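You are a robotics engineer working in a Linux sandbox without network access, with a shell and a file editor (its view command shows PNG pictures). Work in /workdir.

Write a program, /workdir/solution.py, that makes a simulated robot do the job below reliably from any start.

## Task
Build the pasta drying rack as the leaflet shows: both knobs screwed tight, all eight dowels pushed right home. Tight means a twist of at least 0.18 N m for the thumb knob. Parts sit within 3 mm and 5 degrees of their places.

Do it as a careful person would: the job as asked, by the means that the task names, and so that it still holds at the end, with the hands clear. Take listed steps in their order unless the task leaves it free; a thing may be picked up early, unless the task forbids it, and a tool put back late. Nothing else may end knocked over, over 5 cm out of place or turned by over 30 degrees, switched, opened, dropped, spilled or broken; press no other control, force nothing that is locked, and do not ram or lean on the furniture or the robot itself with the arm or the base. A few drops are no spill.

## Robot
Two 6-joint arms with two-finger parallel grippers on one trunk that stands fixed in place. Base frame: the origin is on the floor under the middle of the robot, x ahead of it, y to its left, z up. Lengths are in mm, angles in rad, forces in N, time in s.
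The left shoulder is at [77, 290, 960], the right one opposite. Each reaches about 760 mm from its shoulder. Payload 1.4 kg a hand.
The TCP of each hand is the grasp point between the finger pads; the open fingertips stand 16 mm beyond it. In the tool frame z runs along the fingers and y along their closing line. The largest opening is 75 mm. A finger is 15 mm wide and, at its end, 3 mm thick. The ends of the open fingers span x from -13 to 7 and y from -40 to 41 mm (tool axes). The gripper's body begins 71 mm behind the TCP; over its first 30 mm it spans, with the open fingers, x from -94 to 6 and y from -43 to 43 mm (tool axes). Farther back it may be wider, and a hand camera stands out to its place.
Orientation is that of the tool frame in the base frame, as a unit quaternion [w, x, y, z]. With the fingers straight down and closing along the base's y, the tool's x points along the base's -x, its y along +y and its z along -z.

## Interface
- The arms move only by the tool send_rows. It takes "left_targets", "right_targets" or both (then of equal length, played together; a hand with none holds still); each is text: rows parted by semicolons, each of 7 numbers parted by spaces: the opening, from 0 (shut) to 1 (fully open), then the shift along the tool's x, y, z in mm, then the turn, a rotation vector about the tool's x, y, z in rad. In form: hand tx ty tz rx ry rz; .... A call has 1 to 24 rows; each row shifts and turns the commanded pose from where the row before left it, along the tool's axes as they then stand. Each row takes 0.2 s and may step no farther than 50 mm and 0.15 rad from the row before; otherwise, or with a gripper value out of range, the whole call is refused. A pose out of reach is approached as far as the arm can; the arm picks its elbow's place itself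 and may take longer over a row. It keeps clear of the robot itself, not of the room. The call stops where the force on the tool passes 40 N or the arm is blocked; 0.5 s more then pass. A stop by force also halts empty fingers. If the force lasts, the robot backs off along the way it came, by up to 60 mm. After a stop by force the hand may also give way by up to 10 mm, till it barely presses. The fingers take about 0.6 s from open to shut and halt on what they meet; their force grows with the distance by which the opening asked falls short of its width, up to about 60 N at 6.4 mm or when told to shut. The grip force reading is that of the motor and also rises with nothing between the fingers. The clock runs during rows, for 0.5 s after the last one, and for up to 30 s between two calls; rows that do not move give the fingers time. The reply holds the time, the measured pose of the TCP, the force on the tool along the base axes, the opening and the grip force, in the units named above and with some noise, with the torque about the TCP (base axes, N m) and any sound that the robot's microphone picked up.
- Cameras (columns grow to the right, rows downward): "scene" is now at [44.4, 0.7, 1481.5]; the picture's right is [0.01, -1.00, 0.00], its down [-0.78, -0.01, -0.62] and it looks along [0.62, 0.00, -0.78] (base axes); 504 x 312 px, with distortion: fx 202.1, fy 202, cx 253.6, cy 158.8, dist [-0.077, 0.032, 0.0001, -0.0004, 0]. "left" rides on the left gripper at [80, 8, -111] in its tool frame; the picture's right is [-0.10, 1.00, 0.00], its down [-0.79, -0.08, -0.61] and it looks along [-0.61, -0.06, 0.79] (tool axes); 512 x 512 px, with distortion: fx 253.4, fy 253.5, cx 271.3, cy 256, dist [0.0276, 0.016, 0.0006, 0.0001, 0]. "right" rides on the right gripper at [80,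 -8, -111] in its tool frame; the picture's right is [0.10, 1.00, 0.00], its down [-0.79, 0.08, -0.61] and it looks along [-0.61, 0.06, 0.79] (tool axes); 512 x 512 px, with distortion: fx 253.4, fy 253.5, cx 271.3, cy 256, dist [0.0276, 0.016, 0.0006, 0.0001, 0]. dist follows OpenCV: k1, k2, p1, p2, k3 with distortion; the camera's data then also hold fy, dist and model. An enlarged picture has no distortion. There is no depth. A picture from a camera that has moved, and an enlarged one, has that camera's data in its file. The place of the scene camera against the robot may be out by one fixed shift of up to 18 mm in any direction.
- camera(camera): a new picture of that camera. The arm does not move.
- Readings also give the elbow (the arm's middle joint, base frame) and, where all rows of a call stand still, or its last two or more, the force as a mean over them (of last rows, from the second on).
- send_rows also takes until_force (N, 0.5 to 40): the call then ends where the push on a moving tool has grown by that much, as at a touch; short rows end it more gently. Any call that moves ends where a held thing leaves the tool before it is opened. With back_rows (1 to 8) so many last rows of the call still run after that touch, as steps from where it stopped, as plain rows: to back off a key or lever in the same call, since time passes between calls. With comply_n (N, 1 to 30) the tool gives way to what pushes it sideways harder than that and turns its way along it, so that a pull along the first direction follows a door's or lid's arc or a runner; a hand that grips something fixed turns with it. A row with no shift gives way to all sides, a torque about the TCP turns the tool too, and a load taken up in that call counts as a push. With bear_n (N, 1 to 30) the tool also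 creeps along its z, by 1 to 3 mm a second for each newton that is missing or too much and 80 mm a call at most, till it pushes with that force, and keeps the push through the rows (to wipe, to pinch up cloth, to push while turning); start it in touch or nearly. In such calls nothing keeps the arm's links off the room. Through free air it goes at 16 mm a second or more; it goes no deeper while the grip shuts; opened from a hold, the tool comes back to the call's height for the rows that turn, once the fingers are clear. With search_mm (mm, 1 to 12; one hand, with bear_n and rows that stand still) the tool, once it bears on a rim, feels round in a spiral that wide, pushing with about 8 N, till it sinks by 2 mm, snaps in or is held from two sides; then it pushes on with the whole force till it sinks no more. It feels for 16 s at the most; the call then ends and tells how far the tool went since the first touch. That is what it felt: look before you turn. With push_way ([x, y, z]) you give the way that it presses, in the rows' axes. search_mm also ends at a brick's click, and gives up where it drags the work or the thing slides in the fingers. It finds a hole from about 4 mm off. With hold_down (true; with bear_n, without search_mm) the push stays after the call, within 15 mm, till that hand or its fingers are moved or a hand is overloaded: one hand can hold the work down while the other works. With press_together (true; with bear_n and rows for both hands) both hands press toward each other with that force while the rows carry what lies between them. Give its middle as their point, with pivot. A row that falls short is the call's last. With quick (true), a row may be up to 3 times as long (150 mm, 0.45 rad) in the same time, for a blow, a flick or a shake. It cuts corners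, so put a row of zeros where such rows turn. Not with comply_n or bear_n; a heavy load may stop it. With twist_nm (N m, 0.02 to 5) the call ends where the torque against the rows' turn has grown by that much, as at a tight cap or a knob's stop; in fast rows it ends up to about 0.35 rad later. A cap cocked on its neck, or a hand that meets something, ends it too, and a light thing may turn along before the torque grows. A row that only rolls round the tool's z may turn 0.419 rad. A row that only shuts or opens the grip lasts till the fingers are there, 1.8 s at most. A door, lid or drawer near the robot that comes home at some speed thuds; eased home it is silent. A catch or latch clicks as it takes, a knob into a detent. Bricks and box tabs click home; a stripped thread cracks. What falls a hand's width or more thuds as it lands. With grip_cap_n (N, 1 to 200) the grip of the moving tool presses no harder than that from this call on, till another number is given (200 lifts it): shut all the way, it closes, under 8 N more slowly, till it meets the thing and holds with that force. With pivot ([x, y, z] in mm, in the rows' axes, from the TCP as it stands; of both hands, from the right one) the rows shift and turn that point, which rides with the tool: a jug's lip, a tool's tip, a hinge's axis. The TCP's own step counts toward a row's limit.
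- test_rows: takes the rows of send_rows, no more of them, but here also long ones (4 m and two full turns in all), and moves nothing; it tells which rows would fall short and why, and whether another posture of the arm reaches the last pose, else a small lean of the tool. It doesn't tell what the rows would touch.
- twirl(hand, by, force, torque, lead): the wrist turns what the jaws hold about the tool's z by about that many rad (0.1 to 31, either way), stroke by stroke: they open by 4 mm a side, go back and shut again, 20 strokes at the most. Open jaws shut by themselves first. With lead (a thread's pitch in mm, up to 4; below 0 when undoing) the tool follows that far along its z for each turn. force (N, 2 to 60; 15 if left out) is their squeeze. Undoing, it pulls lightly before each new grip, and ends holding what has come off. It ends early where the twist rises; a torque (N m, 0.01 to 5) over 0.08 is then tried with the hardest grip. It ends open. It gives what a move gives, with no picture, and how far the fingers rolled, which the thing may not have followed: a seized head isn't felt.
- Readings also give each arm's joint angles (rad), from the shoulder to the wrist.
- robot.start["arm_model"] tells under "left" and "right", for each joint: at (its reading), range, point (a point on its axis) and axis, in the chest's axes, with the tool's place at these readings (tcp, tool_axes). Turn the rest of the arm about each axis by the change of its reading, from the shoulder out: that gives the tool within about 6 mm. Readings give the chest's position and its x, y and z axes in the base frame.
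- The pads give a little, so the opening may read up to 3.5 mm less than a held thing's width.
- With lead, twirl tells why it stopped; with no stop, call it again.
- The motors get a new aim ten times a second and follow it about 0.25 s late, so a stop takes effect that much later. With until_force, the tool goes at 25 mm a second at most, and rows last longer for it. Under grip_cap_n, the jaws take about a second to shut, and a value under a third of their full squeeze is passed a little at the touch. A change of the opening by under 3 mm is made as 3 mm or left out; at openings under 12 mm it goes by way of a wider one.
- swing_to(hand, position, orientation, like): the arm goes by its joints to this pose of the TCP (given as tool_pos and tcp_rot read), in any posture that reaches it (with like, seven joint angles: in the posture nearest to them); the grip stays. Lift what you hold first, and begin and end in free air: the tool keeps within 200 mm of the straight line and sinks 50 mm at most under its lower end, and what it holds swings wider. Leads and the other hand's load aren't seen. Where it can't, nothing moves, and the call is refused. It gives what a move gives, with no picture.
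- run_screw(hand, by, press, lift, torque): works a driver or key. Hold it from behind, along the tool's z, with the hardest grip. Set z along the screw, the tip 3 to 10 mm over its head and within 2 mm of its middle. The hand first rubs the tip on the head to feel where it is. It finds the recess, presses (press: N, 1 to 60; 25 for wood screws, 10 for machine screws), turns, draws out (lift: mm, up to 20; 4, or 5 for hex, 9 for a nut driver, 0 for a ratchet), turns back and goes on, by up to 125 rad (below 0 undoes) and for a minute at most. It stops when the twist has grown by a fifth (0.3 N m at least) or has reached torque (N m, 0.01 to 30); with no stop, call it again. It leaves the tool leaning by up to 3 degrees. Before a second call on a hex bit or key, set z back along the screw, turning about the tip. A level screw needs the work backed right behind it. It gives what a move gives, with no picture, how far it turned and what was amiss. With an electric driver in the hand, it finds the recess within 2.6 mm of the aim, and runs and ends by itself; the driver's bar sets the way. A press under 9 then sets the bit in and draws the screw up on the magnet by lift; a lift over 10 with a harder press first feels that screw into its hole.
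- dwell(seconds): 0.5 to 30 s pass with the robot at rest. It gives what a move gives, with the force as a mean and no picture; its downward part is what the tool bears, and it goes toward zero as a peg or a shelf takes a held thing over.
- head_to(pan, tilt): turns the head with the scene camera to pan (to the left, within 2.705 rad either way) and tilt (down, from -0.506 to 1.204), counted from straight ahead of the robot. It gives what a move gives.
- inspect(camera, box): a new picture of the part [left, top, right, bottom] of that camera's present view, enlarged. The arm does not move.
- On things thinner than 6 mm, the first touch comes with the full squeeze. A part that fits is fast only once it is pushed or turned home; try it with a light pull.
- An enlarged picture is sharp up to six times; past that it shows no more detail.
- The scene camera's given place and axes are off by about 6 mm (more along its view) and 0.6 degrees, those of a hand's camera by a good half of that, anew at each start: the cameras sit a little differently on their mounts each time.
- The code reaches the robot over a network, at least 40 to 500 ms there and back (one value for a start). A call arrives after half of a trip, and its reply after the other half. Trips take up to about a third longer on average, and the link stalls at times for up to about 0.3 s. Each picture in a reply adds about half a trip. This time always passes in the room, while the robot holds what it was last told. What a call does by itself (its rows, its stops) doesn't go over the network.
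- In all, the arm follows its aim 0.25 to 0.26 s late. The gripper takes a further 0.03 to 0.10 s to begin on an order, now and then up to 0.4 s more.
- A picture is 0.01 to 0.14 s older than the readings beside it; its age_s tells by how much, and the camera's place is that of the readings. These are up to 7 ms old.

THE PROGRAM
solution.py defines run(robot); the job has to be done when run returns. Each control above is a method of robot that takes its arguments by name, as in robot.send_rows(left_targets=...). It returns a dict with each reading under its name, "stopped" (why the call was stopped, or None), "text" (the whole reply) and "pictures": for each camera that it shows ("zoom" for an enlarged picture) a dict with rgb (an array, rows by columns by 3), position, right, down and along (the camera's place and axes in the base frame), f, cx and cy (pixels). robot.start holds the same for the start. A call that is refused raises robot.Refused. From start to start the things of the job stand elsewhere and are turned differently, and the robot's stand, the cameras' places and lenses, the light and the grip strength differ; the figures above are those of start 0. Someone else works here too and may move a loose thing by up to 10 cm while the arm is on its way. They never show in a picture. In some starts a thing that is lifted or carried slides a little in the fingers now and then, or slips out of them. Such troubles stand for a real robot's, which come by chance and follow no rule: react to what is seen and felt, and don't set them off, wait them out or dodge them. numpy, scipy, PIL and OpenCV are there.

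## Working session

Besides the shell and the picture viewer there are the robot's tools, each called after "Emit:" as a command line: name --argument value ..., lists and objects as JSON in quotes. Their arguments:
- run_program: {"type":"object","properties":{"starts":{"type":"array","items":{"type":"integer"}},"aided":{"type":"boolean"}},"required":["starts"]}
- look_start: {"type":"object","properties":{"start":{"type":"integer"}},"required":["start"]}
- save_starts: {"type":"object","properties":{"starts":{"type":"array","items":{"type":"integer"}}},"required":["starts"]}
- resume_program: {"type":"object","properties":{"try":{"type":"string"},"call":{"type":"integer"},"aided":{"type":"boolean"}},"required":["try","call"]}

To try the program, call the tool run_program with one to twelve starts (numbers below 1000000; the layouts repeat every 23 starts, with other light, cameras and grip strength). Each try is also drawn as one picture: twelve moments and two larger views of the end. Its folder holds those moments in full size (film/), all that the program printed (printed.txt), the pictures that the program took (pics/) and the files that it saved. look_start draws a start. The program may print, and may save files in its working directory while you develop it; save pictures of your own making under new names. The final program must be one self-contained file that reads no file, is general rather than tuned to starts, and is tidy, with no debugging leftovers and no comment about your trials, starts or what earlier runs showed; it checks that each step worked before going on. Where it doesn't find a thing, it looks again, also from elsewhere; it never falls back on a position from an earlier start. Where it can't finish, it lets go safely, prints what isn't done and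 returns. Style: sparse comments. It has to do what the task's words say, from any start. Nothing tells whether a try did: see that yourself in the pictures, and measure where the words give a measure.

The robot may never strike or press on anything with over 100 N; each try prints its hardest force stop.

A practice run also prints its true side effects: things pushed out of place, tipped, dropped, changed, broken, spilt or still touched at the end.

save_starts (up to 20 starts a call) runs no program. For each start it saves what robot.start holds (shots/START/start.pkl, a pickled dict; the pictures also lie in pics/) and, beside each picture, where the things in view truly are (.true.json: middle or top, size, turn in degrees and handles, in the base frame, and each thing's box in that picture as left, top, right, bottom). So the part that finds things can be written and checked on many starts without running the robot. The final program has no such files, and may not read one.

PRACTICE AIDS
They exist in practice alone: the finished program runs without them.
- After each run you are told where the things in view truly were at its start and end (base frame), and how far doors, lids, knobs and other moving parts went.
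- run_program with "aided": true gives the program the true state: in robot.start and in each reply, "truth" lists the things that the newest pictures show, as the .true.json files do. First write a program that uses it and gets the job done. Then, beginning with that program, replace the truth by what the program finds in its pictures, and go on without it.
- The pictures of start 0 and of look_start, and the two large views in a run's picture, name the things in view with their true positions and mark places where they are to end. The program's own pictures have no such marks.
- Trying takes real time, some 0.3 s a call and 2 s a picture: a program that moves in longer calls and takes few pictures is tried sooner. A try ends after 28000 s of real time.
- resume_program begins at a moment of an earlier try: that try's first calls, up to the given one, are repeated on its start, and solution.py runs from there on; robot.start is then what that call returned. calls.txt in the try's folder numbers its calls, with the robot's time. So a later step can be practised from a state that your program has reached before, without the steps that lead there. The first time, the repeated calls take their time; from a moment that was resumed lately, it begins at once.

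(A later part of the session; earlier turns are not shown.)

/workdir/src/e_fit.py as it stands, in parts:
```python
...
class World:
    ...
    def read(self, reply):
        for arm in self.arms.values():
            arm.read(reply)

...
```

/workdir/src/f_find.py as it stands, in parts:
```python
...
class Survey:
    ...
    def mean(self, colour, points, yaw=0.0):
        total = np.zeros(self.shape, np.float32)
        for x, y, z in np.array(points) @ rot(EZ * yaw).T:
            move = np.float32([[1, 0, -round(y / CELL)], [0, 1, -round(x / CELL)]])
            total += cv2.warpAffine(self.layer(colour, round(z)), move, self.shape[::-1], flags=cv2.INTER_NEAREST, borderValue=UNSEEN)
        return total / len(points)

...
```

Emit:
run_program --starts '[517,519,520,521,522,523,524,525,526,527,528,529]'

```text
start 517: the program ran to its end; ended at 1898 s after 1545 calls; force stops 0; side effects: none; picture: runs/080_start517/film.png
truly, at the start (base frame, mm): pasta rack foot middle [569.0, -42.0, 762.0], turned -91.0 degrees; pasta rack post middle [647.0, -173.0, 864.0], turned -91.0 degrees; pasta rack post middle [646.0, -253.0, 864.0], turned -91.0 degrees; pasta rack beam middle [571.0, 113.0, 767.0], turned -91.0 degrees; drying dowel middle [438.0, 260.0, 766.0], turned 179.0 degrees; drying dowel middle [478.0, 260.0, 766.0], turned 179.0 degrees; drying dowel middle [518.0, 259.0, 766.0], turned 179.0 degrees; drying dowel middle [558.0, 259.0, 766.0], turned 179.0 degrees; drying dowel middle [429.0, -340.0, 766.0], turned 179.0 degrees; drying dowel middle [469.0, -340.0, 766.0], turned 179.0 degrees; drying dowel middle [509.0, -341.0, 766.0], turned 179.0 degrees; drying dowel middle [549.0, -341.0, 766.0], turned 179.0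 degrees; thumb knob middle [552.0, -162.0, 760.0], turned 15.0 degrees; thumb knob middle [396.0, -127.0, 760.0], turned -130.0 degrees; blue work board middle [549.0, -41.0, 754.0], turned -91.0 degrees
truly, at the end (base frame, mm): pasta rack foot middle [480.0, -20.0, 762.0], turned -90.0 degrees; pasta rack post middle [580.0, -20.0, 866.0], turned -90.0 degrees; pasta rack post middle [380.0, -20.0, 866.0], turned -92.0 degrees; pasta rack beam middle [479.0, -21.0, 957.0], turned -90.0 degrees; drying dowel middle [542.0, 57.0, 955.0], turned 178.0 degrees; drying dowel middle [500.0, 57.0, 955.0], turned 175.0 degrees; drying dowel middle [458.0, 57.0, 955.0], turned 175.0 degrees; drying dowel middle [418.0, 57.0, 955.0], turned 92.0 degrees; drying dowel middle [542.0, -98.0, 955.0], turned 5.0 degrees; drying dowel middle [501.0, -98.0, 955.0], turned 5.0 degrees; drying dowel middle [458.0, -98.0, 955.0], turned 5.0 degrees; drying dowel middle [416.0, -98.0, 955.0], turned 5.0 degrees; thumb knob middle [380.0, -20.0, 980.0], turned -107.0 degrees; thumb knob middle [580.0, -20.0, 980.0], turned 110.0 degrees
The rack is built; the knobs took 0.37 and 0.34 N m.

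start 519: the program ran to its end; ended at 1700 s after 1275 calls; force stops 0; side effects: none; picture: runs/080_start519/film.png
truly, at the start (base frame, mm): pasta rack foot middle [451.0, 9.0, 762.0], turned -92.0 degrees; pasta rack post middle [526.0, -124.0, 864.0], turned -92.0 degrees; pasta rack post middle [523.0, -204.0, 864.0], turned -92.0 degrees; pasta rack beam middle [459.0, 115.0, 767.0], turned 86.0 degrees; drying dowel middle [329.0, 314.0, 766.0], turned 178.0 degrees; drying dowel middle [369.0, 313.0, 766.0], turned 178.0 degrees; drying dowel middle [408.0, 311.0, 766.0], turned 178.0 degrees; drying dowel middle [448.0, 310.0, 766.0], turned 178.0 degrees; drying dowel middle [304.0, -285.0, 766.0], turned 178.0 degrees; drying dowel middle [344.0, -287.0, 766.0], turned 178.0 degrees; drying dowel middle [384.0, -288.0, 766.0], turned 178.0 degrees; drying dowel middle [424.0, -290.0, 766.0], turned 178.0 degrees; thumb knob middle [439.0, -108.0, 760.0], turned -166.0 degrees; thumb knob middle [296.0, -95.0, 760.0], turned -53.0 degrees; blue work board middle [431.0, 10.0, 754.0], turned -92.0 degrees; pasta rack leaflet middle [745.0, 157.0, 873.0], turned -94.0 degrees
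truly, at the end (base frame, mm): pasta rack foot middle [414.0, 1.0, 762.0], turned -94.0 degrees; pasta rack post middle [314.0, 7.0, 866.0], turned -6.0 degrees; pasta rack post middle [514.0, -5.0, 866.0], turned -95.0 degrees; pasta rack beam middle [414.0, 1.0, 957.0], turned 86.0 degrees; drying dowel middle [482.0, 74.0, 955.0], turned 172.0 degrees; drying dowel middle [439.0, 77.0, 955.0], turned 171.0 degrees; drying dowel middle [398.0, 79.0, 955.0], turned 171.0 degrees; drying dowel middle [357.0, 82.0, 955.0], turned 170.0 degrees; drying dowel middle [472.0, -81.0, 955.0], turned 1.0 degrees; drying dowel middle [430.0, -78.0, 955.0], turned 84.0 degrees; drying dowel middle [388.0, -75.0, 955.0], turned 89.0 degrees; drying dowel middle [346.0, -72.0, 955.0], turned 87.0 degrees; thumb knob middle [314.0, 7.0, 980.0], turned 73.0 degrees; thumb knob middle [514.0, -5.0, 980.0], turned 94.0 degrees; yellow t-shirt middle [560.0, -547.0, 772.0], its own corners (two of the hem, then the upper outer ends) [[565.0, -626.0, 741.0], [556.0, -554.0, 741.0], [659.0, -498.0, 741.0], [484.0, -602.0, 741.0]], the middle of its top edge [583.0, -463.0, 745.0], 20% lying open; checked towel middle [575.0, 570.0, 764.0], its own corners [[472.0, 656.0, 745.0], [549.0, 576.0, 741.0], [693.0, 578.0, 741.0], [609.0, 462.0, 742.0]], 16% lying open
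The rack is built; the knobs took 0.47 and 0.38 N m.

start 520: the program ran to its end; ended at 1327 s after 1106 calls; force stops 0; side effects: none; picture: runs/080_start520/film.png
truly, at the start (base frame, mm): pasta rack foot middle [516.0, -36.0, 762.0], turned -90.0 degrees; pasta rack post middle [596.0, -166.0, 864.0], turned -90.0 degrees; pasta rack post middle [596.0, -246.0, 864.0], turned -90.0 degrees; pasta rack beam middle [516.0, 119.0, 767.0], turned -90.0 degrees; drying dowel middle [381.0, 264.0, 766.0], turned -180.0 degrees; drying dowel middle [421.0, 264.0, 766.0], turned -180.0 degrees; drying dowel middle [461.0, 264.0, 766.0], turned -180.0 degrees; drying dowel middle [501.0, 264.0, 766.0], turned -180.0 degrees; drying dowel middle [381.0, -336.0, 766.0], turned -180.0 degrees; drying dowel middle [421.0, -336.0, 766.0], turned -180.0 degrees; drying dowel middle [461.0, -336.0, 766.0], turned -180.0 degrees; drying dowel middle [501.0, -336.0, 766.0], turned -180.0 degrees; thumb knob middle [486.0, -176.0, 760.0], turned -90.0 degrees; thumb knob middle [341.0, -147.0, 760.0], turned -151.0 degrees; checked towel middle [624.0, 520.0, 764.0], its own corners [[522.0, 606.0, 745.0], [599.0, 526.0, 741.0], [743.0, 528.0, 741.0], [658.0, 412.0, 742.0]], 16% lying open; yellow t-shirt middle [610.0, -597.0, 772.0], its own corners (two of the hem, then the upper outer ends) [[615.0, -676.0, 741.0], [606.0, -604.0, 741.0], [709.0, -548.0, 741.0], [534.0, -652.0, 741.0]], the middle of its top edge [633.0, -513.0, 745.0], 20% lying open
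truly, at the end (base frame, mm): pasta rack foot middle [417.0, -9.0, 762.0], turned -89.0 degrees; pasta rack post middle [317.0, -10.0, 866.0], turned -2.0 degrees; pasta rack post middle [517.0, -8.0, 866.0], turned -91.0 degrees; pasta rack beam middle [416.0, -10.0, 957.0], turned -89.0 degrees; drying dowel middle [479.0, 68.0, 955.0], turned 175.0 degrees; drying dowel middle [436.0, 68.0, 955.0], turned 176.0 degrees; drying dowel middle [395.0, 68.0, 955.0], turned 97.0 degrees; drying dowel middle [352.0, 67.0, 955.0], turned 93.0 degrees; drying dowel middle [480.0, -86.0, 955.0], turned 5.0 degrees; drying dowel middle [438.0, -87.0, 955.0], turned 88.0 degrees; drying dowel middle [396.0, -87.0, 955.0], turned 42.0 degrees; drying dowel middle [354.0, -88.0, 955.0], turned 6.0 degrees; thumb knob middle [317.0, -10.0, 980.0], turned 162.0 degrees; thumb knob middle [517.0, -8.0, 980.0], turned 1.0 degrees; checked towel middle [624.0, 520.0, 764.0], its own corners [[522.0, 606.0, 745.0], [599.0, 526.0, 741.0], [743.0, 528.0, 741.0], [658.0, 412.0, 742.0]], 16% lying open; yellow t-shirt middle [610.0, -597.0, 772.0], its own corners (two of the hem, then the upper outer ends) [[615.0, -676.0, 741.0], [606.0, -604.0, 741.0], [709.0, -548.0, 741.0], [534.0, -652.0, 741.0]], the middle of its top edge [633.0, -513.0, 745.0], 20% lying open
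The rack is built; the knobs took 0.37 and 0.43 N m.

start 521: the program ran to its end; ended at 1602 s after 1407 calls; force stops 0; side effects: none; picture: runs/080_start521/film.png
truly, at the start (base frame, mm): pasta rack foot middle [555.0, -23.0, 762.0], turned -93.0 degrees; pasta rack post middle [629.0, -156.0, 864.0], turned -93.0 degrees; pasta rack post middle [626.0, -236.0, 864.0], turned -93.0 degrees; pasta rack beam middle [411.0, 116.0, 767.0], turned 79.0 degrees; drying dowel middle [434.0, 283.0, 766.0], turned 177.0 degrees; drying dowel middle [474.0, 281.0, 766.0], turned 177.0 degrees; drying dowel middle [514.0, 279.0, 766.0], turned 177.0 degrees; drying dowel middle [554.0, 278.0, 766.0], turned 177.0 degrees; drying dowel middle [407.0, -316.0, 766.0], turned 177.0 degrees; drying dowel middle [447.0, -318.0, 766.0], turned 177.0 degrees; drying dowel middle [487.0, -320.0, 766.0], turned 177.0 degrees; drying dowel middle [527.0, -322.0, 766.0], turned 177.0 degrees; thumb knob middle [544.0, -191.0, 760.0], turned -4.0 degrees; thumb knob middle [395.0, -164.0, 760.0], turned -153.0 degrees; blue work board middle [535.0, -22.0, 754.0], turned -93.0 degrees
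truly, at the end (base frame, mm): pasta rack foot middle [453.0, -37.0, 762.0], turned -96.0 degrees; pasta rack post middle [552.0, -48.0, 866.0], turned -97.0 degrees; pasta rack post middle [354.0, -27.0, 866.0], turned -97.0 degrees; pasta rack beam middle [453.0, -38.0, 957.0], turned 84.0 degrees; drying dowel middle [524.0, 33.0, 955.0], turned 169.0 degrees; drying dowel middle [482.0, 37.0, 955.0], turned 169.0 degrees; drying dowel middle [439.0, 42.0, 955.0], turned 169.0 degrees; drying dowel middle [398.0, 46.0, 955.0], turned 88.0 degrees; drying dowel middle [507.0, -121.0, 955.0], turned -1.0 degrees; drying dowel middle [466.0, -117.0, 955.0], turned 82.0 degrees; drying dowel middle [424.0, -112.0, 955.0], turned -1.0 degrees; drying dowel middle [382.0, -108.0, 955.0], turned 87.0 degrees; thumb knob middle [354.0, -27.0, 980.0], turned -127.0 degrees; thumb knob middle [552.0, -48.0, 980.0], turned 75.0 degrees
The rack is built; the knobs took 0.41 and 0.37 N m.

start 522: the program ran to its end; ended at 1807 s after 1269 calls; force stops 0; side effects: none; picture: runs/080_start522/film.png
truly, at the start (base frame, mm): pasta rack foot middle [561.0, -14.0, 762.0], turned -90.0 degrees; pasta rack post middle [641.0, -143.0, 864.0], turned -90.0 degrees; pasta rack post middle [641.0, -223.0, 864.0], turned -90.0 degrees; pasta rack beam middle [450.0, 131.0, 767.0], turned 74.0 degrees; drying dowel middle [426.0, 286.0, 766.0], turned -180.0 degrees; drying dowel middle [466.0, 286.0, 766.0], turned -180.0 degrees; drying dowel middle [506.0, 286.0, 766.0], turned -180.0 degrees; drying dowel middle [546.0, 286.0, 766.0], turned -180.0 degrees; drying dowel middle [427.0, -314.0, 766.0], turned -180.0 degrees; drying dowel middle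 [467.0, -314.0, 766.0], turned -180.0 degrees; drying dowel middle [507.0, -314.0, 766.0], turned -180.0 degrees; drying dowel middle [547.0, -314.0, 766.0], turned -180.0 degrees; thumb knob middle [539.0, -116.0, 760.0], turned 31.0 degrees; thumb knob middle [400.0, -175.0, 760.0], turned -119.0 degrees; blue work board middle [541.0, -14.0, 754.0], turned -90.0 degrees
truly, at the end (base frame, mm): pasta rack foot middle [459.0, -16.0, 762.0], turned -91.0 degrees; pasta rack post middle [559.0, -17.0, 866.0], turned -92.0 degrees; pasta rack post middle [359.0, -14.0, 866.0], turned -92.0 degrees; pasta rack beam middle [459.0, -16.0, 957.0], turned 89.0 degrees; drying dowel middle [523.0, 60.0, 954.0], turned 177.0 degrees; drying dowel middle [481.0, 61.0, 955.0], turned 174.0 degrees; drying dowel middle [439.0, 62.0, 955.0], turned 174.0 degrees; drying dowel middle [397.0, 62.0, 955.0], turned 92.0 degrees; drying dowel middle [521.0, -94.0, 955.0], turned 4.0 degrees; drying dowel middle [479.0, -94.0, 955.0], turned 5.0 degrees; drying dowel middle [437.0, -93.0, 955.0], turned 51.0 degrees; drying dowel middle [395.0, -92.0, 955.0], turned 4.0 degrees; thumb knob middle [360.0, -14.0, 980.0], turned -87.0 degrees; thumb knob middle [559.0, -17.0, 980.0], turned 123.0 degrees
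The rack is built; the knobs took 0.36 and 0.33 N m.

start 523: the program ran to its end; ended at 1610 s after 1366 calls; force stops 0; side effects: none; picture: runs/080_start523/film.png
truly, at the start (base frame, mm): pasta rack foot middle [518.0, 87.0, 762.0], turned -103.0 degrees; pasta rack post middle [646.0, -51.0, 864.0], turned -91.0 degrees; pasta rack post middle [645.0, -131.0, 864.0], turned -91.0 degrees; pasta rack beam middle [569.0, 235.0, 767.0], turned -91.0 degrees; drying dowel middle [436.0, 382.0, 766.0], turned 179.0 degrees; drying dowel middle [476.0, 382.0, 766.0], turned 179.0 degrees; drying dowel middle [516.0, 381.0, 766.0], turned 179.0 degrees; drying dowel middle [556.0, 381.0, 766.0], turned 179.0 degrees; drying dowel middle [429.0, -218.0, 766.0], turned 179.0 degrees; drying dowel middle [469.0, -218.0, 766.0], turned 179.0 degrees; drying dowel middle [509.0, -219.0, 766.0], turned 179.0 degrees; drying dowel middle [549.0, -219.0, 766.0], turned 179.0 degrees; thumb knob middle [563.0, -88.0, 760.0], turned 27.0 degrees; thumb knob middle [410.0, -38.0, 760.0], turned -175.0 degrees; yellow t-shirt middle [660.0, -497.0, 772.0], its own corners (two of the hem, then the upper outer ends) [[665.0, -576.0, 741.0], [656.0, -504.0, 741.0], [759.0, -448.0, 741.0], [584.0, -552.0, 741.0]], the middle of its top edge [683.0, -413.0, 745.0], 20% lying open
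truly, at the end (base frame, mm): pasta rack foot middle [463.0, 72.0, 762.0], turned -91.0 degrees; pasta rack post middle [563.0, 71.0, 866.0], turned -93.0 degrees; pasta rack post middle [364.0, 74.0, 866.0], turned -3.0 degrees; pasta rack beam middle [463.0, 72.0, 957.0], turned -91.0 degrees; drying dowel middle [528.0, 149.0, 954.0], turned 174.0 degrees; drying dowel middle [485.0, 150.0, 954.0], turned 175.0 degrees; drying dowel middle [442.0, 150.0, 955.0], turned 175.0 degrees; drying dowel middle [400.0, 150.0, 955.0], turned 175.0 degrees; drying dowel middle [526.0, -5.0, 955.0], turned 5.0 degrees; drying dowel middle [483.0, -5.0, 955.0], turned 4.0 degrees; drying dowel middle [442.0, -5.0, 955.0], turned 87.0 degrees; drying dowel middle [399.0, -4.0, 955.0], turned 92.0 degrees; thumb knob middle [364.0, 74.0, 980.0], turned -84.0 degrees; thumb knob middle [563.0, 71.0, 980.0], turned 18.0 degrees; yellow t-shirt middle [660.0, -497.0, 772.0], its own corners (two of the hem, then the upper outer ends) [[665.0, -576.0, 741.0], [656.0, -504.0, 741.0], [759.0, -448.0, 741.0], [584.0, -552.0, 741.0]], the middle of its top edge [683.0, -413.0, 745.0], 20% lying open
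The rack is built; the knobs took 0.35 and 0.40 N m.

start 524: the program ran to its end; ended at 1387 s after 1280 calls; force stops 0; side effects: none; picture: runs/080_start524/film.png
truly, at the start (base frame, mm): pasta rack foot middle [533.0, 8.0, 762.0], turned -87.0 degrees; pasta rack post middle [592.0, -159.0, 864.0], turned -90.0 degrees; pasta rack post middle [593.0, -239.0, 864.0], turned -90.0 degrees; pasta rack beam middle [413.0, 148.0, 767.0], turned -87.0 degrees; drying dowel middle [375.0, 270.0, 766.0], turned -180.0 degrees; drying dowel middle [415.0, 270.0, 766.0], turned -180.0 degrees; drying dowel middle [455.0, 270.0, 766.0], turned -180.0 degrees; drying dowel middle [495.0, 271.0, 766.0], turned -180.0 degrees; drying dowel middle [378.0, -330.0, 766.0], turned -180.0 degrees; drying dowel middle [418.0, -330.0, 766.0], turned -180.0 degrees; drying dowel middle [458.0, -330.0, 766.0], turned -180.0 degrees; drying dowel middle [498.0, -329.0, 766.0], turned -180.0 degrees; thumb knob middle [524.0, -200.0, 760.0], turned -137.0 degrees; thumb knob middle [346.0, -157.0, 760.0], turned -175.0 degrees; blue work board middle [492.0, -29.0, 754.0], turned -90.0 degrees
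truly, at the end (base frame, mm): pasta rack foot middle [415.0, -5.0, 762.0], turned -91.0 degrees; pasta rack post middle [515.0, -7.0, 866.0], turned -93.0 degrees; pasta rack post middle [315.0, -4.0, 866.0], turned -93.0 degrees; pasta rack beam middle [415.0, -6.0, 957.0], turned -91.0 degrees; drying dowel middle [479.0, 71.0, 955.0], turned 174.0 degrees; drying dowel middle [437.0, 71.0, 955.0], turned 174.0 degrees; drying dowel middle [395.0, 72.0, 955.0], turned 112.0 degrees; drying dowel middle [354.0, 72.0, 955.0], turned 91.0 degrees; drying dowel middle [477.0, -84.0, 955.0], turned 60.0 degrees; drying dowel middle [435.0, -83.0, 955.0], turned 66.0 degrees; drying dowel middle [393.0, -83.0, 955.0], turned 25.0 degrees; drying dowel middle [351.0, -82.0, 955.0], turned 4.0 degrees; thumb knob middle [315.0, -4.0, 980.0], turned 121.0 degrees; thumb knob middle [515.0, -7.0, 980.0], turned -26.0 degrees; checked towel middle [624.0, 520.0, 764.0], its own corners [[522.0, 606.0, 745.0], [599.0, 526.0, 741.0], [743.0, 528.0, 741.0], [658.0, 412.0, 742.0]], 16% lying open; yellow t-shirt middle [610.0, -597.0, 772.0], its own corners (two of the hem, then the upper outer ends) [[615.0, -676.0, 741.0], [606.0, -604.0, 741.0], [709.0, -548.0, 741.0], [534.0, -652.0, 741.0]], the middle of its top edge [633.0, -513.0, 745.0], 20% lying open
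The rack is built; the knobs took 0.45 and 0.42 N m.

start 525: the program ran to its end; ended at 1896 s after 1373 calls; force stops 0; side effects: none; picture: runs/080_start525/film.png
truly, at the start (base frame, mm): pasta rack foot middle [457.0, -40.0, 762.0], turned -116.0 degrees; pasta rack post middle [628.0, -173.0, 864.0], turned -92.0 degrees; pasta rack post middle [625.0, -253.0, 864.0], turned -92.0 degrees; pasta rack beam middle [494.0, 110.0, 767.0], turned 89.0 degrees; drying dowel middle [431.0, 265.0, 766.0], turned 178.0 degrees; drying dowel middle [471.0, 264.0, 766.0], turned 178.0 degrees; drying dowel middle [511.0, 262.0, 766.0], turned 178.0 degrees; drying dowel middle [551.0, 261.0, 766.0], turned 178.0 degrees; drying dowel middle [407.0, -334.0, 766.0], turned 178.0 degrees; drying dowel middle [447.0, -336.0, 766.0], turned 178.0 degrees; drying dowel middle [487.0, -337.0, 766.0], turned 178.0 degrees; drying dowel middle [527.0, -339.0, 766.0], turned 178.0 degrees; thumb knob middle [538.0, -187.0, 760.0], turned 178.0 degrees; thumb knob middle [369.0, -190.0, 760.0], turned -51.0 degrees; blue work board middle [534.0, -39.0, 754.0], turned -92.0 degrees
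truly, at the end (base frame, mm): pasta rack foot middle [445.0, -11.0, 762.0], turned -92.0 degrees; pasta rack post middle [345.0, -7.0, 866.0], turned -94.0 degrees; pasta rack post middle [544.0, -15.0, 866.0], turned -93.0 degrees; pasta rack beam middle [444.0, -12.0, 957.0], turned 88.0 degrees; drying dowel middle [509.0, 64.0, 954.0], turned 176.0 degrees; drying dowel middle [468.0, 65.0, 955.0], turned 173.0 degrees; drying dowel middle [426.0, 67.0, 955.0], turned 91.0 degrees; drying dowel middle [385.0, 68.0, 955.0], turned 90.0 degrees; drying dowel middle [504.0, -91.0, 955.0], turned 3.0 degrees; drying dowel middle [463.0, -90.0, 955.0], turned 86.0 degrees; drying dowel middle [421.0, -88.0, 955.0], turned 65.0 degrees; drying dowel middle [378.0, -87.0, 955.0], turned 3.0 degrees; thumb knob middle [345.0, -7.0, 980.0], turned 58.0 degrees; thumb knob middle [544.0, -15.0, 980.0], turned -157.0 degrees
The rack is built; the knobs took 0.37 and 0.40 N m.

start 526: the program ran to its end; ended at 2098 s after 1316 calls; force stops 0; side effects: none; picture: runs/080_start526/film.png
truly, at the start (base frame, mm): pasta rack foot middle [551.0, -2.0, 762.0], turned 76.0 degrees; pasta rack post middle [646.0, -155.0, 864.0], turned -89.0 degrees; pasta rack post middle [646.0, -235.0, 864.0], turned -89.0 degrees; pasta rack beam middle [563.0, 129.0, 767.0], turned -89.0 degrees; drying dowel middle [426.0, 273.0, 766.0], turned -179.0 degrees; drying dowel middle [466.0, 273.0, 766.0], turned -179.0 degrees; drying dowel middle [506.0, 274.0, 766.0], turned -179.0 degrees; drying dowel middle [546.0, 274.0, 766.0], turned -179.0 degrees; drying dowel middle [432.0, -327.0, 766.0], turned -179.0 degrees; drying dowel middle [472.0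, -327.0, 766.0], turned -179.0 degrees; drying dowel middle [512.0, -326.0, 766.0], turned -179.0 degrees; drying dowel middle [552.0, -326.0, 766.0], turned -179.0 degrees; thumb knob middle [552.0, -148.0, 760.0], turned 2.0 degrees; thumb knob middle [407.0, -160.0, 760.0], turned 76.0 degrees; blue work board middle [544.0, -26.0, 754.0], turned -89.0 degrees
truly, at the end (base frame, mm): pasta rack foot middle [462.0, -7.0, 762.0], turned 89.0 degrees; pasta rack post middle [562.0, -9.0, 866.0], turned -93.0 degrees; pasta rack post middle [362.0, -5.0, 866.0], turned -93.0 degrees; pasta rack beam middle [462.0, -7.0, 957.0], turned -91.0 degrees; drying dowel middle [526.0, 69.0, 955.0], turned 177.0 degrees; drying dowel middle [484.0, 70.0, 955.0], turned 174.0 degrees; drying dowel middle [442.0, 71.0, 955.0], turned 114.0 degrees; drying dowel middle [400.0, 71.0, 955.0], turned 91.0 degrees; drying dowel middle [523.0, -86.0, 955.0], turned 4.0 degrees; drying dowel middle [481.0, -85.0, 955.0], turned 4.0 degrees; drying dowel middle [438.0, -84.0, 955.0], turned 3.0 degrees; drying dowel middle [397.0, -83.0, 955.0], turned 4.0 degrees; thumb knob middle [362.0, -5.0, 980.0], turned -131.0 degrees; thumb knob middle [562.0, -9.0, 980.0], turned -48.0 degrees
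The rack is built; the knobs took 0.43 and 0.44 N m.

start 527: the program ran to its end; ended at 1698 s after 1515 calls; force stops 0; side effects: none; picture: runs/080_start527/film.png
truly, at the start (base frame, mm): pasta rack foot middle [470.0, 22.0, 762.0], turned 94.0 degrees; pasta rack post middle [645.0, -98.0, 864.0], turned -88.0 degrees; pasta rack post middle [647.0, -177.0, 864.0], turned -88.0 degrees; pasta rack beam middle [463.0, 137.0, 767.0], turned 94.0 degrees; drying dowel middle [416.0, 325.0, 766.0], turned -178.0 degrees; drying dowel middle [456.0, 327.0, 766.0], turned -178.0 degrees; drying dowel middle [496.0, 328.0, 766.0], turned -178.0 degrees; drying dowel middle [536.0, 329.0, 766.0], turned -178.0 degrees; drying dowel middle [435.0, -274.0, 766.0], turned -178.0 degrees; drying dowel middle [475.0, -273.0, 766.0], turned -178.0 degrees; drying dowel middle [515.0, -272.0, 766.0], turned -178.0 degrees; drying dowel middle [555.0, -270.0, 766.0], turned -178.0 degrees; thumb knob middle [599.0, -140.0, 760.0], turned -137.0 degrees; thumb knob middle [432.0, -132.0, 760.0], turned 78.0 degrees; blue work board middle [541.0, 29.0, 754.0], turned -88.0 degrees
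truly, at the end (base frame, mm): pasta rack foot middle [461.0, 5.0, 762.0], turned 87.0 degrees; pasta rack post middle [362.0, 11.0, 866.0], turned -95.0 degrees; pasta rack post middle [561.0, 0.0, 866.0], turned -94.0 degrees; pasta rack beam middle [461.0, 5.0, 957.0], turned 87.0 degrees; drying dowel middle [528.0, 79.0, 954.0], turned 175.0 degrees; drying dowel middle [486.0, 81.0, 954.0], turned 172.0 degrees; drying dowel middle [444.0, 83.0, 955.0], turned 91.0 degrees; drying dowel middle [402.0, 85.0, 955.0], turned 172.0 degrees; drying dowel middle [520.0, -76.0, 955.0], turned 2.0 degrees; drying dowel middle [478.0, -74.0, 954.0], turned 3.0 degrees; drying dowel middle [436.0, -72.0, 955.0], turned 65.0 degrees; drying dowel middle [393.0, -69.0, 955.0], turned 69.0 degrees; thumb knob middle [362.0, 11.0, 980.0], turned 81.0 degrees; thumb knob middle [561.0, 0.0, 980.0], turned -50.0 degrees; yellow t-shirt middle [660.0, -547.0, 772.0], its own corners (two of the hem, then the upper outer ends) [[665.0, -626.0, 741.0], [656.0, -554.0, 741.0], [759.0, -498.0, 741.0], [584.0, -602.0, 741.0]], the middle of its top edge [683.0, -463.0, 745.0], 20% lying open
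The rack is built; the knobs took 0.35 and 0.37 N m.

start 528: the program ran to its end; ended at 1335 s after 1234 calls; force stops 0; side effects: none; picture: runs/080_start528/film.png
truly, at the start (base frame, mm): pasta rack foot middle [465.0, -41.0, 762.0], turned -89.0 degrees; pasta rack post middle [547.0, -169.0, 864.0], turned -89.0 degrees; pasta rack post middle [549.0, -249.0, 864.0], turned -89.0 degrees; pasta rack beam middle [421.0, 109.0, 767.0], turned 90.0 degrees; drying dowel middle [326.0, 257.0, 766.0], turned -179.0 degrees; drying dowel middle [366.0, 258.0, 766.0], turned -179.0 degrees; drying dowel middle [406.0, 258.0, 766.0], turned -179.0 degrees; drying dowel middle [446.0, 259.0, 766.0], turned -179.0 degrees; drying dowel middle [335.0, -343.0, 766.0], turned -179.0 degrees; drying dowel middle [375.0, -342.0, 766.0], turned -179.0 degrees; drying dowel middle [415.0, -341.0, 766.0], turned -179.0 degrees; drying dowel middle [455.0, -341.0, 766.0], turned -179.0 degrees; thumb knob middle [461.0, -149.0, 760.0], turned 89.0 degrees; thumb knob middle [367.0, -182.0, 760.0], turned -89.0 degrees; blue work board middle [445.0, -41.0, 754.0], turned -89.0 degrees
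truly, at the end (base frame, mm): pasta rack foot middle [407.0, -15.0, 762.0], turned -88.0 degrees; pasta rack post middle [307.0, -19.0, 866.0], turned 0.0 degrees; pasta rack post middle [507.0, -12.0, 866.0], turned -89.0 degrees; pasta rack beam middle [407.0, -16.0, 957.0], turned 92.0 degrees; drying dowel middle [468.0, 64.0, 955.0], turned 176.0 degrees; drying dowel middle [424.0, 62.0, 955.0], turned 177.0 degrees; drying dowel middle [383.0, 61.0, 955.0], turned 177.0 degrees; drying dowel middle [341.0, 59.0, 955.0], turned 102.0 degrees; drying dowel middle [472.0, -91.0, 955.0], turned 7.0 degrees; drying dowel middle [430.0, -92.0, 955.0], turned 90.0 degrees; drying dowel middle [388.0, -94.0, 955.0], turned 13.0 degrees; drying dowel middle [346.0, -95.0, 955.0], turned 7.0 degrees; thumb knob middle [307.0, -19.0, 980.0], turned -28.0 degrees; thumb knob middle [507.0, -12.0, 980.0], turned 154.0 degrees; yellow t-shirt middle [560.0, -597.0, 772.0], its own corners (two of the hem, then the upper outer ends) [[565.0, -676.0, 741.0], [556.0, -604.0, 741.0], [659.0, -548.0, 741.0], [484.0, -652.0, 741.0]], the middle of its top edge [583.0, -513.0, 745.0], 20% lying open; checked towel middle [574.0, 520.0, 764.0], its own corners [[472.0, 606.0, 745.0], [549.0, 526.0, 741.0], [693.0, 528.0, 741.0], [608.0, 412.0, 742.0]], 16% lying open
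The rack is built; the knobs took 0.35 and 0.35 N m.

start 529: the program ran to its end; ended at 1734 s after 1350 calls; force stops 0; side effects: none; picture: runs/080_start529/film.png
truly, at the start (base frame, mm): pasta rack foot middle [495.0, 1.0, 762.0], turned -88.0 degrees; pasta rack post middle [683.0, -113.0, 864.0], turned -90.0 degrees; pasta rack post middle [683.0, -193.0, 864.0], turned -90.0 degrees; pasta rack beam middle [471.0, 155.0, 767.0], turned 78.0 degrees; drying dowel middle [464.0, 315.0, 766.0], turned -179.0 degrees; drying dowel middle [504.0, 315.0, 766.0], turned -179.0 degrees; drying dowel middle [544.0, 316.0, 766.0], turned -179.0 degrees; drying dowel middle [584.0, 316.0, 766.0], turned -179.0 degrees; drying dowel middle [469.0, -285.0, 766.0], turned -180.0 degrees; drying dowel middle [509.0, -285.0, 766.0], turned -180.0 degrees; drying dowel middle [549.0, -284.0, 766.0], turned -180.0 degrees; drying dowel middle [589.0, -284.0, 766.0], turned -180.0 degrees; thumb knob middle [621.0, -136.0, 760.0], turned -23.0 degrees; thumb knob middle [432.0, -150.0, 760.0], turned -31.0 degrees
truly, at the end (base frame, mm): pasta rack foot middle [493.0, 0.0, 762.0], turned -88.0 degrees; pasta rack post middle [393.0, -3.0, 866.0], turned -90.0 degrees; pasta rack post middle [593.0, 4.0, 866.0], turned -90.0 degrees; pasta rack beam middle [493.0, 0.0, 957.0], turned 92.0 degrees; drying dowel middle [553.0, 79.0, 954.0], turned 180.0 degrees; drying dowel middle [511.0, 78.0, 955.0], turned 177.0 degrees; drying dowel middle [469.0, 76.0, 955.0], turned 176.0 degrees; drying dowel middle [428.0, 75.0, 955.0], turned 177.0 degrees; drying dowel middle [558.0, -76.0, 955.0], turned 6.0 degrees; drying dowel middle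 [516.0, -77.0, 955.0], turned 7.0 degrees; drying dowel middle [474.0, -79.0, 955.0], turned 8.0 degrees; drying dowel middle [432.0, -80.0, 955.0], turned 94.0 degrees; thumb knob middle [393.0, -3.0, 980.0], turned -180.0 degrees; thumb knob middle [593.0, 4.0, 980.0], turned -150.0 degrees
The rack is built; the knobs took 0.35 and 0.36 N m.
```

```bash
cd /workdir; cmp solution.py bak/solution_079.py && cmp solution.py runs/080_start529/solution.py && echo "solution.py = tested version"
cat > dev/ends.py <<'EOF'
"""stdin rows: start | foot x y | posts (4) | beam x y | 8 dowels x y z | knobs (4)"""
import sys, numpy as np
for line in sys.stdin:
    if not line.strip(): continue
    n,*p=line.split('|'); foot,posts,beam,D,knobs=[np.array(s.split(),float) for s in p]
    posts=posts.reshape(2,2); knobs=knobs.reshape(2,2); D=D.reshape(8,3)
    posts=posts[np.argsort(-posts[:,0])]; knobs=knobs[np.argsort(-knobs[:,0])]
    u=posts[0]-posts[1]; u/=np.linalg.norm(u); v=np.array([-u[1],u[0]])
    want=np.array([[*(foot+u*x+v*s*77),957] for s in (1,-1) for x in (63,21,-21,-63)])
    e=np.linalg.norm(D-want,axis=1); out=np.abs((D[:,:2]-beam)@v)-77
    side=(D[:,:2]-beam)@u-np.array([63,21,-21,-63]*2)
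    print(n,'posts %.1f beam %.1f knobs %.1f'%(np.linalg.norm(posts-[foot+100*u,foot-100*u],axis=1).max(),np.linalg.norm(beam-foot),np.linalg.norm(knobs-posts,axis=1).max()),
          '| dowels: out %.1f side %.1f sag %.0f, middle off in all %.1f'%(out.max(),np.abs(side).max(),(957-D[:,2]).max(),e.max()))
EOF
python3 dev/ends.py <<'EOF'
517|480 -20|580 -20 380 -20|479 -21|542 57 955 500 57 955 458 57 955 418 57 955 542 -98 955 501 -98 955 458 -98 955 416 -98 955|380 -20 580 -20
519|414 1|314 7 514 -5|414 1|482 74 955 439 77 955 398 79 955 357 82 955 472 -81 955 430 -78 955 388 -75 955 346 -72 955|314 7 514 -5
520|417 -9|317 -10 517 -8|416 -10|479 68 955 436 68 955 395 68 955 352 67 955 480 -86 955 438 -87 955 396 -87 955 354 -88 955|317 -10 517 -8
521|453 -37|552 -48 354 -27|453 -38|524 33 955 482 37 955 439 42 955 398 46 955 507 -121 955 466 -117 955 424 -112 955 382 -108 955|354 -27 552 -48
522|459 -16|559 -17 359 -14|459 -16|523 60 954 481 61 955 439 62 955 397 62 955 521 -94 955 479 -94 955 437 -93 955 395 -92 955|360 -14 559 -17
523|463 72|563 71 364 74|463 72|528 149 954 485 150 954 442 150 955 400 150 955 526 -5 955 483 -5 955 442 -5 955 399 -4 955|364 74 563 71
524|415 -5|515 -7 315 -4|415 -6|479 71 955 437 71 955 395 72 955 354 72 955 477 -84 955 435 -83 955 393 -83 955 351 -82 955|315 -4 515 -7
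525|445 -11|345 -7 544 -15|444 -12|509 64 954 468 65 955 426 67 955 385 68 955 504 -91 955 463 -90 955 421 -88 955 378 -87 955|345 -7 544 -15
526|462 -7|562 -9 362 -5|462 -7|526 69 955 484 70 955 442 71 955 400 71 955 523 -86 955 481 -85 955 438 -84 955 397 -83 955|362 -5 562 -9
527|461 5|362 11 561 0|461 5|528 79 954 486 81 954 444 83 955 402 85 955 520 -76 955 478 -74 954 436 -72 955 393 -69 955|362 11 561 0
528|407 -15|307 -19 507 -12|407 -16|468 64 955 424 62 955 383 61 955 341 59 955 472 -91 955 430 -92 955 388 -94 955 346 -95 955|307 -19 507 -12
529|493 0|393 -3 593 4|493 0|553 79 954 511 78 955 469 76 955 428 75 955 558 -76 955 516 -77 955 474 -79 955 432 -80 955|393 -3 593 4
EOF
```

```text
solution.py = tested version
517 posts 0.0 beam 1.4 knobs 0.0 | dowels: out 1.0 side 2.0 sag 2, middle off in all 2.4
519 posts 0.2 beam 0.0 knobs 0.0 | dowels: out 1.4 side 1.3 sag 2, middle off in all 2.4
520 posts 0.0 beam 1.4 knobs 0.0 | dowels: out 1.2 side 0.8 sag 2, middle off in all 2.5
521 posts 0.7 beam 1.0 knobs 0.0 | dowels: out 1.1 side 1.4 sag 2, middle off in all 2.4
522 posts 0.5 beam 0.0 knobs 1.0 | dowels: out 0.7 side 0.2 sag 3, middle off in all 3.0
523 posts 1.1 beam 0.0 knobs 0.0 | dowels: out 1.3 side 1.2 sag 3, middle off in all 3.3
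524 posts 0.5 beam 1.0 knobs 0.0 | dowels: out 1.0 side 0.8 sag 2, middle off in all 2.4
525 posts 0.9 beam 1.4 knobs 0.0 | dowels: out 1.5 side 1.1 sag 3, middle off in all 3.7
526 posts 0.0 beam 0.0 knobs 0.0 | dowels: out 0.8 side 1.5 sag 2, middle off in all 2.5
527 posts 1.0 beam 0.0 knobs 0.0 | dowels: out 1.3 side 0.8 sag 3, middle off in all 3.2
528 posts 0.5 beam 1.0 knobs 0.0 | dowels: out 0.8 side 1.3 sag 2, middle off in all 2.5
529 posts 0.5 beam 0.0 knobs 0.0 | dowels: out 1.3 side 0.8 sag 3, middle off in all 3.0
```

View /workdir/runs/080_start517/film.png

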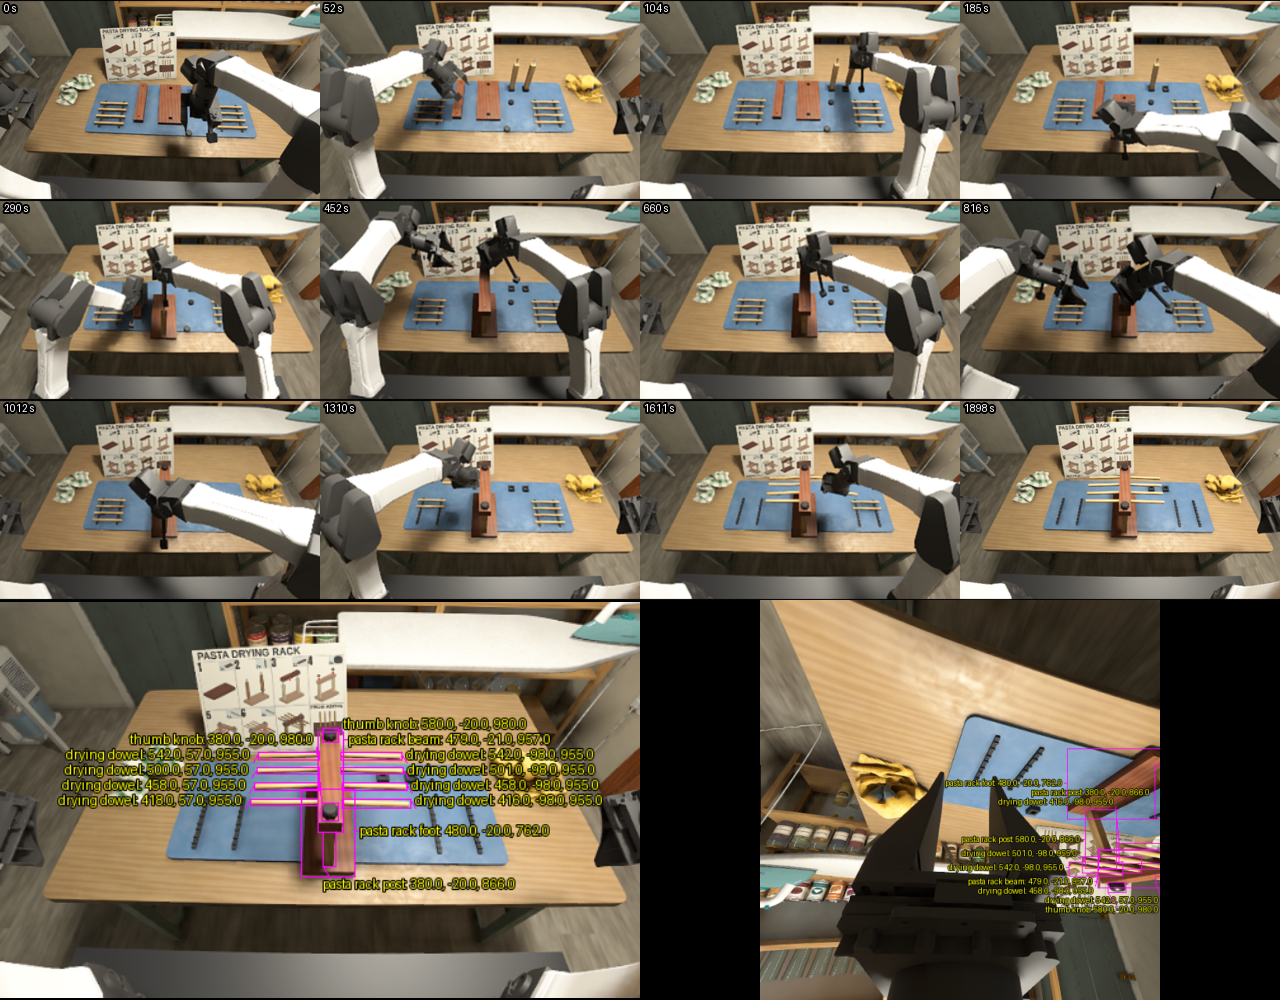

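```bash
cd /workdir; cat > /tmp/ends.txt <<'EOF'
517|480 -20|580 -20 380 -20|479 -21|542 57 955 500 57 955 458 57 955 418 57 955 542 -98 955 501 -98 955 458 -98 955 416 -98 955|380 -20 580 -20
519|414 1|314 7 514 -5|414 1|482 74 955 439 77 955 398 79 955 357 82 955 472 -81 955 430 -78 955 388 -75 955 346 -72 955|314 7 514 -5
520|417 -9|317 -10 517 -8|416 -10|479 68 955 436 68 955 395 68 955 352 67 955 480 -86 955 438 -87 955 396 -87 955 354 -88 955|317 -10 517 -8
521|453 -37|552 -48 354 -27|453 -38|524 33 955 482 37 955 439 42 955 398 46 955 507 -121 955 466 -117 955 424 -112 955 382 -108 955|354 -27 552 -48
522|459 -16|559 -17 359 -14|459 -16|523 60 954 481 61 955 439 62 955 397 62 955 521 -94 955 479 -94 955 437 -93 955 395 -92 955|360 -14 559 -17
523|463 72|563 71 364 74|463 72|528 149 954 485 150 954 442 150 955 400 150 955 526 -5 955 483 -5 955 442 -5 955 399 -4 955|364 74 563 71
524|415 -5|515 -7 315 -4|415 -6|479 71 955 437 71 955 395 72 955 354 72 955 477 -84 955 435 -83 955 393 -83 955 351 -82 955|315 -4 515 -7
525|445 -11|345 -7 544 -15|444 -12|509 64 954 468 65 955 426 67 955 385 68 955 504 -91 955 463 -90 955 421 -88 955 378 -87 955|345 -7 544 -15
526|462 -7|562 -9 362 -5|462 -7|526 69 955 484 70 955 442 71 955 400 71 955 523 -86 955 481 -85 955 438 -84 955 397 -83 955|362 -5 562 -9
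527|461 5|362 11 561 0|461 5|528 79 954 486 81 954 444 83 955 402 85 955 520 -76 955 478 -74 954 436 -72 955 393 -69 955|362 11 561 0
528|407 -15|307 -19 507 -12|407 -16|468 64 955 424 62 955 383 61 955 341 59 955 472 -91 955 430 -92 955 388 -94 955 346 -95 955|307 -19 507 -12
529|493 0|393 -3 593 4|493 0|553 79 954 511 78 955 469 76 955 428 75 955 558 -76 955 516 -77 955 474 -79 955 432 -80 955|393 -3 593 4
506|494 1|394 -2 594 4|494 0|554 79 955 512 78 955 470 77 954 428 75 954 559 -75 955 518 -76 955 475 -78 955 433 -79 955|394 -2 594 4
507|432 129|531 132 332 126|432 129|491 208 954 450 207 955 409 205 955 365 204 955 497 54 955 455 52 954 413 51 955 371 49 955|332 126 531 132
509|431 3|331 6 531 -1|431 2|496 78 955 454 79 954 413 81 954 370 82 955 490 -77 955 449 -75 955 407 -74 955 366 -72 955|531 -1 331 6
510|459 16|559 17 359 14|458 15|519 94 954 479 93 954 435 92 955 393 91 954 524 -61 955 480 -62 955 438 -63 955 396 -63 955|359 14 559 17
511|420 5|321 6 520 5|420 5|484 83 955 442 82 955 399 82 955 358 82 955 483 -72 955 441 -72 955 399 -72 955 357 -72 955|321 6 520 5
512|415 58|515 54 315 61|415 57|481 132 955 438 134 954 397 135 954 355 136 955 476 -22 955 434 -21 955 392 -19 955 350 -18 955|315 61 515 54
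513|412 30|312 32 512 27|411 29|477 105 954 434 106 954 392 107 955 351 108 955 472 -49 955 431 -48 955 389 -47 955 347 -47 955|312 32 512 27
514|416 59|515 55 316 63|415 58|481 134 954 439 135 954 397 137 955 355 138 955 476 -21 955 433 -20 955 392 -18 955 349 -16 955|316 63 515 55
515|466 28|565 22 366 34|466 28|533 102 954 491 104 954 449 107 954 406 109 954 525 -52 955 483 -50 955 440 -48 955 398 -46 955|366 34 565 22
516|457 -9|557 -10 358 -8|457 -10|520 67 955 479 67 955 437 68 955 395 68 955 520 -88 955 477 -88 955 435 -87 955 392 -87 955|358 -8 557 -10
518|409 12|309 15 509 9|408 12|474 88 955 430 89 955 388 90 955 348 91 955 469 -67 955 427 -66 955 385 -65 955 343 -64 955|309 15 509 9
531|416 68|516 67 316 70|415 68|481 144 954 438 145 955 396 146 955 354 146 955 476 -10 955 435 -10 955 393 -9 955 351 -8 955|316 70 516 67
EOF
cat > /tmp/t.py <<'EOF'
import numpy as np
S=[];O=[];Z=[];B=[];N=[]
for line in open('/tmp/ends.txt'):
    n,*p=line.split('|'); foot,posts,beam,D,knobs=[np.array(s.split(),float) for s in p]
    posts=posts.reshape(2,2); D=D.reshape(8,3); posts=posts[np.argsort(-posts[:,0])]
    u=posts[0]-posts[1]; u/=np.linalg.norm(u); v=np.array([-u[1],u[0]])
    c=(foot+posts.sum(0))/3
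    S.append((D[:,:2]-c)@u-np.array([63,21,-21,-63]*2)); O.append(np.abs((D[:,:2]-c)@v)-77); Z.append(D[:,2]); B.append([(beam-c)@u,(beam-c)@v]); N.append(n)
S,O,Z,B=map(np.array,(S,O,Z,B)); np.set_printoptions(precision=2,suppress=True)
print('beam - rack centre mean',B.mean(0))
print('side mean',S.mean(0),'sd',S.std(0)); print('out mean',O.mean(0),'sd',O.std(0)); print('share z=954',(Z==954).mean(0))
H=np.hypot(S,O); print('level offset: rms',np.sqrt((H**2).mean()),'n>1.8',(H>1.8).sum(),'of',H.size)
print([(n,round(h,1)) for n,h in zip(N,H.max(1)) if h>1.6])
EOF
python3 /tmp/t.py; python3 - <<'EOF'
import json,glob
f=sorted(glob.glob('/workdir/shots/*/pics/*scene*.true.json'))[0]
print(f); print(open(f).read()[:700])
EOF
```

```text
beam - rack centre mean [-0.33 -0.53]
side mean [-0.33 -0.56 -0.56 -0.33 -0.21 -0.15 -0.27 -0.42] sd [0.71 0.54 0.69 0.8  0.72 0.54 0.58 0.54]
out mean [ 0.14  0.02  0.06 -0.3   0.55  0.75  0.79  0.79] sd [0.5  0.37 0.38 0.36 0.54 0.48 0.4  0.47]
share z=954 [0.46 0.33 0.17 0.12 0.   0.08 0.   0.  ]
level offset: rms 1.0175272171553604 n>1.8 9 of 192
[('525', np.float64(1.8)), ('527', np.float64(1.6)), ('529', np.float64(1.8)), ('510', np.float64(2.0)), ('516', np.float64(2.3)), ('518', np.float64(2.4)), ('531', np.float64(1.9))]
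/workdir/shots/0/pics/000_scene.true.json
{"time_s": 0.0, "things": [{"name": "pasta rack foot", "centre": [495.0, 1.0, 762.0], "size": [120.0, 250.0, 20.0], "yaw": -88.0, "tilt": 0, "foot_top_z": [752.0, 772.0], "box": [236, 156, 268, 210]}, {"name": "pasta rack post", "centre": [683.0, -113.0, 864.0], "size": [24.0, 24.0, 224.0], "yaw": -90.0, "tilt": 0, "foot_top_z": [752.0, 976.0], "box": [273, 111, 283, 148]}, {"name": "pasta rack post", "centre": [683.0, -193.0, 864.0], "size": [24.0, 24.0, 224.0], "yaw": -90.0, "tilt": 0, "foot_top_z": [752.0, 976.0], "box": [290, 111, 302, 149]}, {"name": "pasta rack beam", "centre": [471.0, 155.0, 767.0], "size": [44.0, 240.0, 30.0], "yaw": 78.0, "tilt": 0, "foot_top_z": [752.0, 782.0], "bo
```

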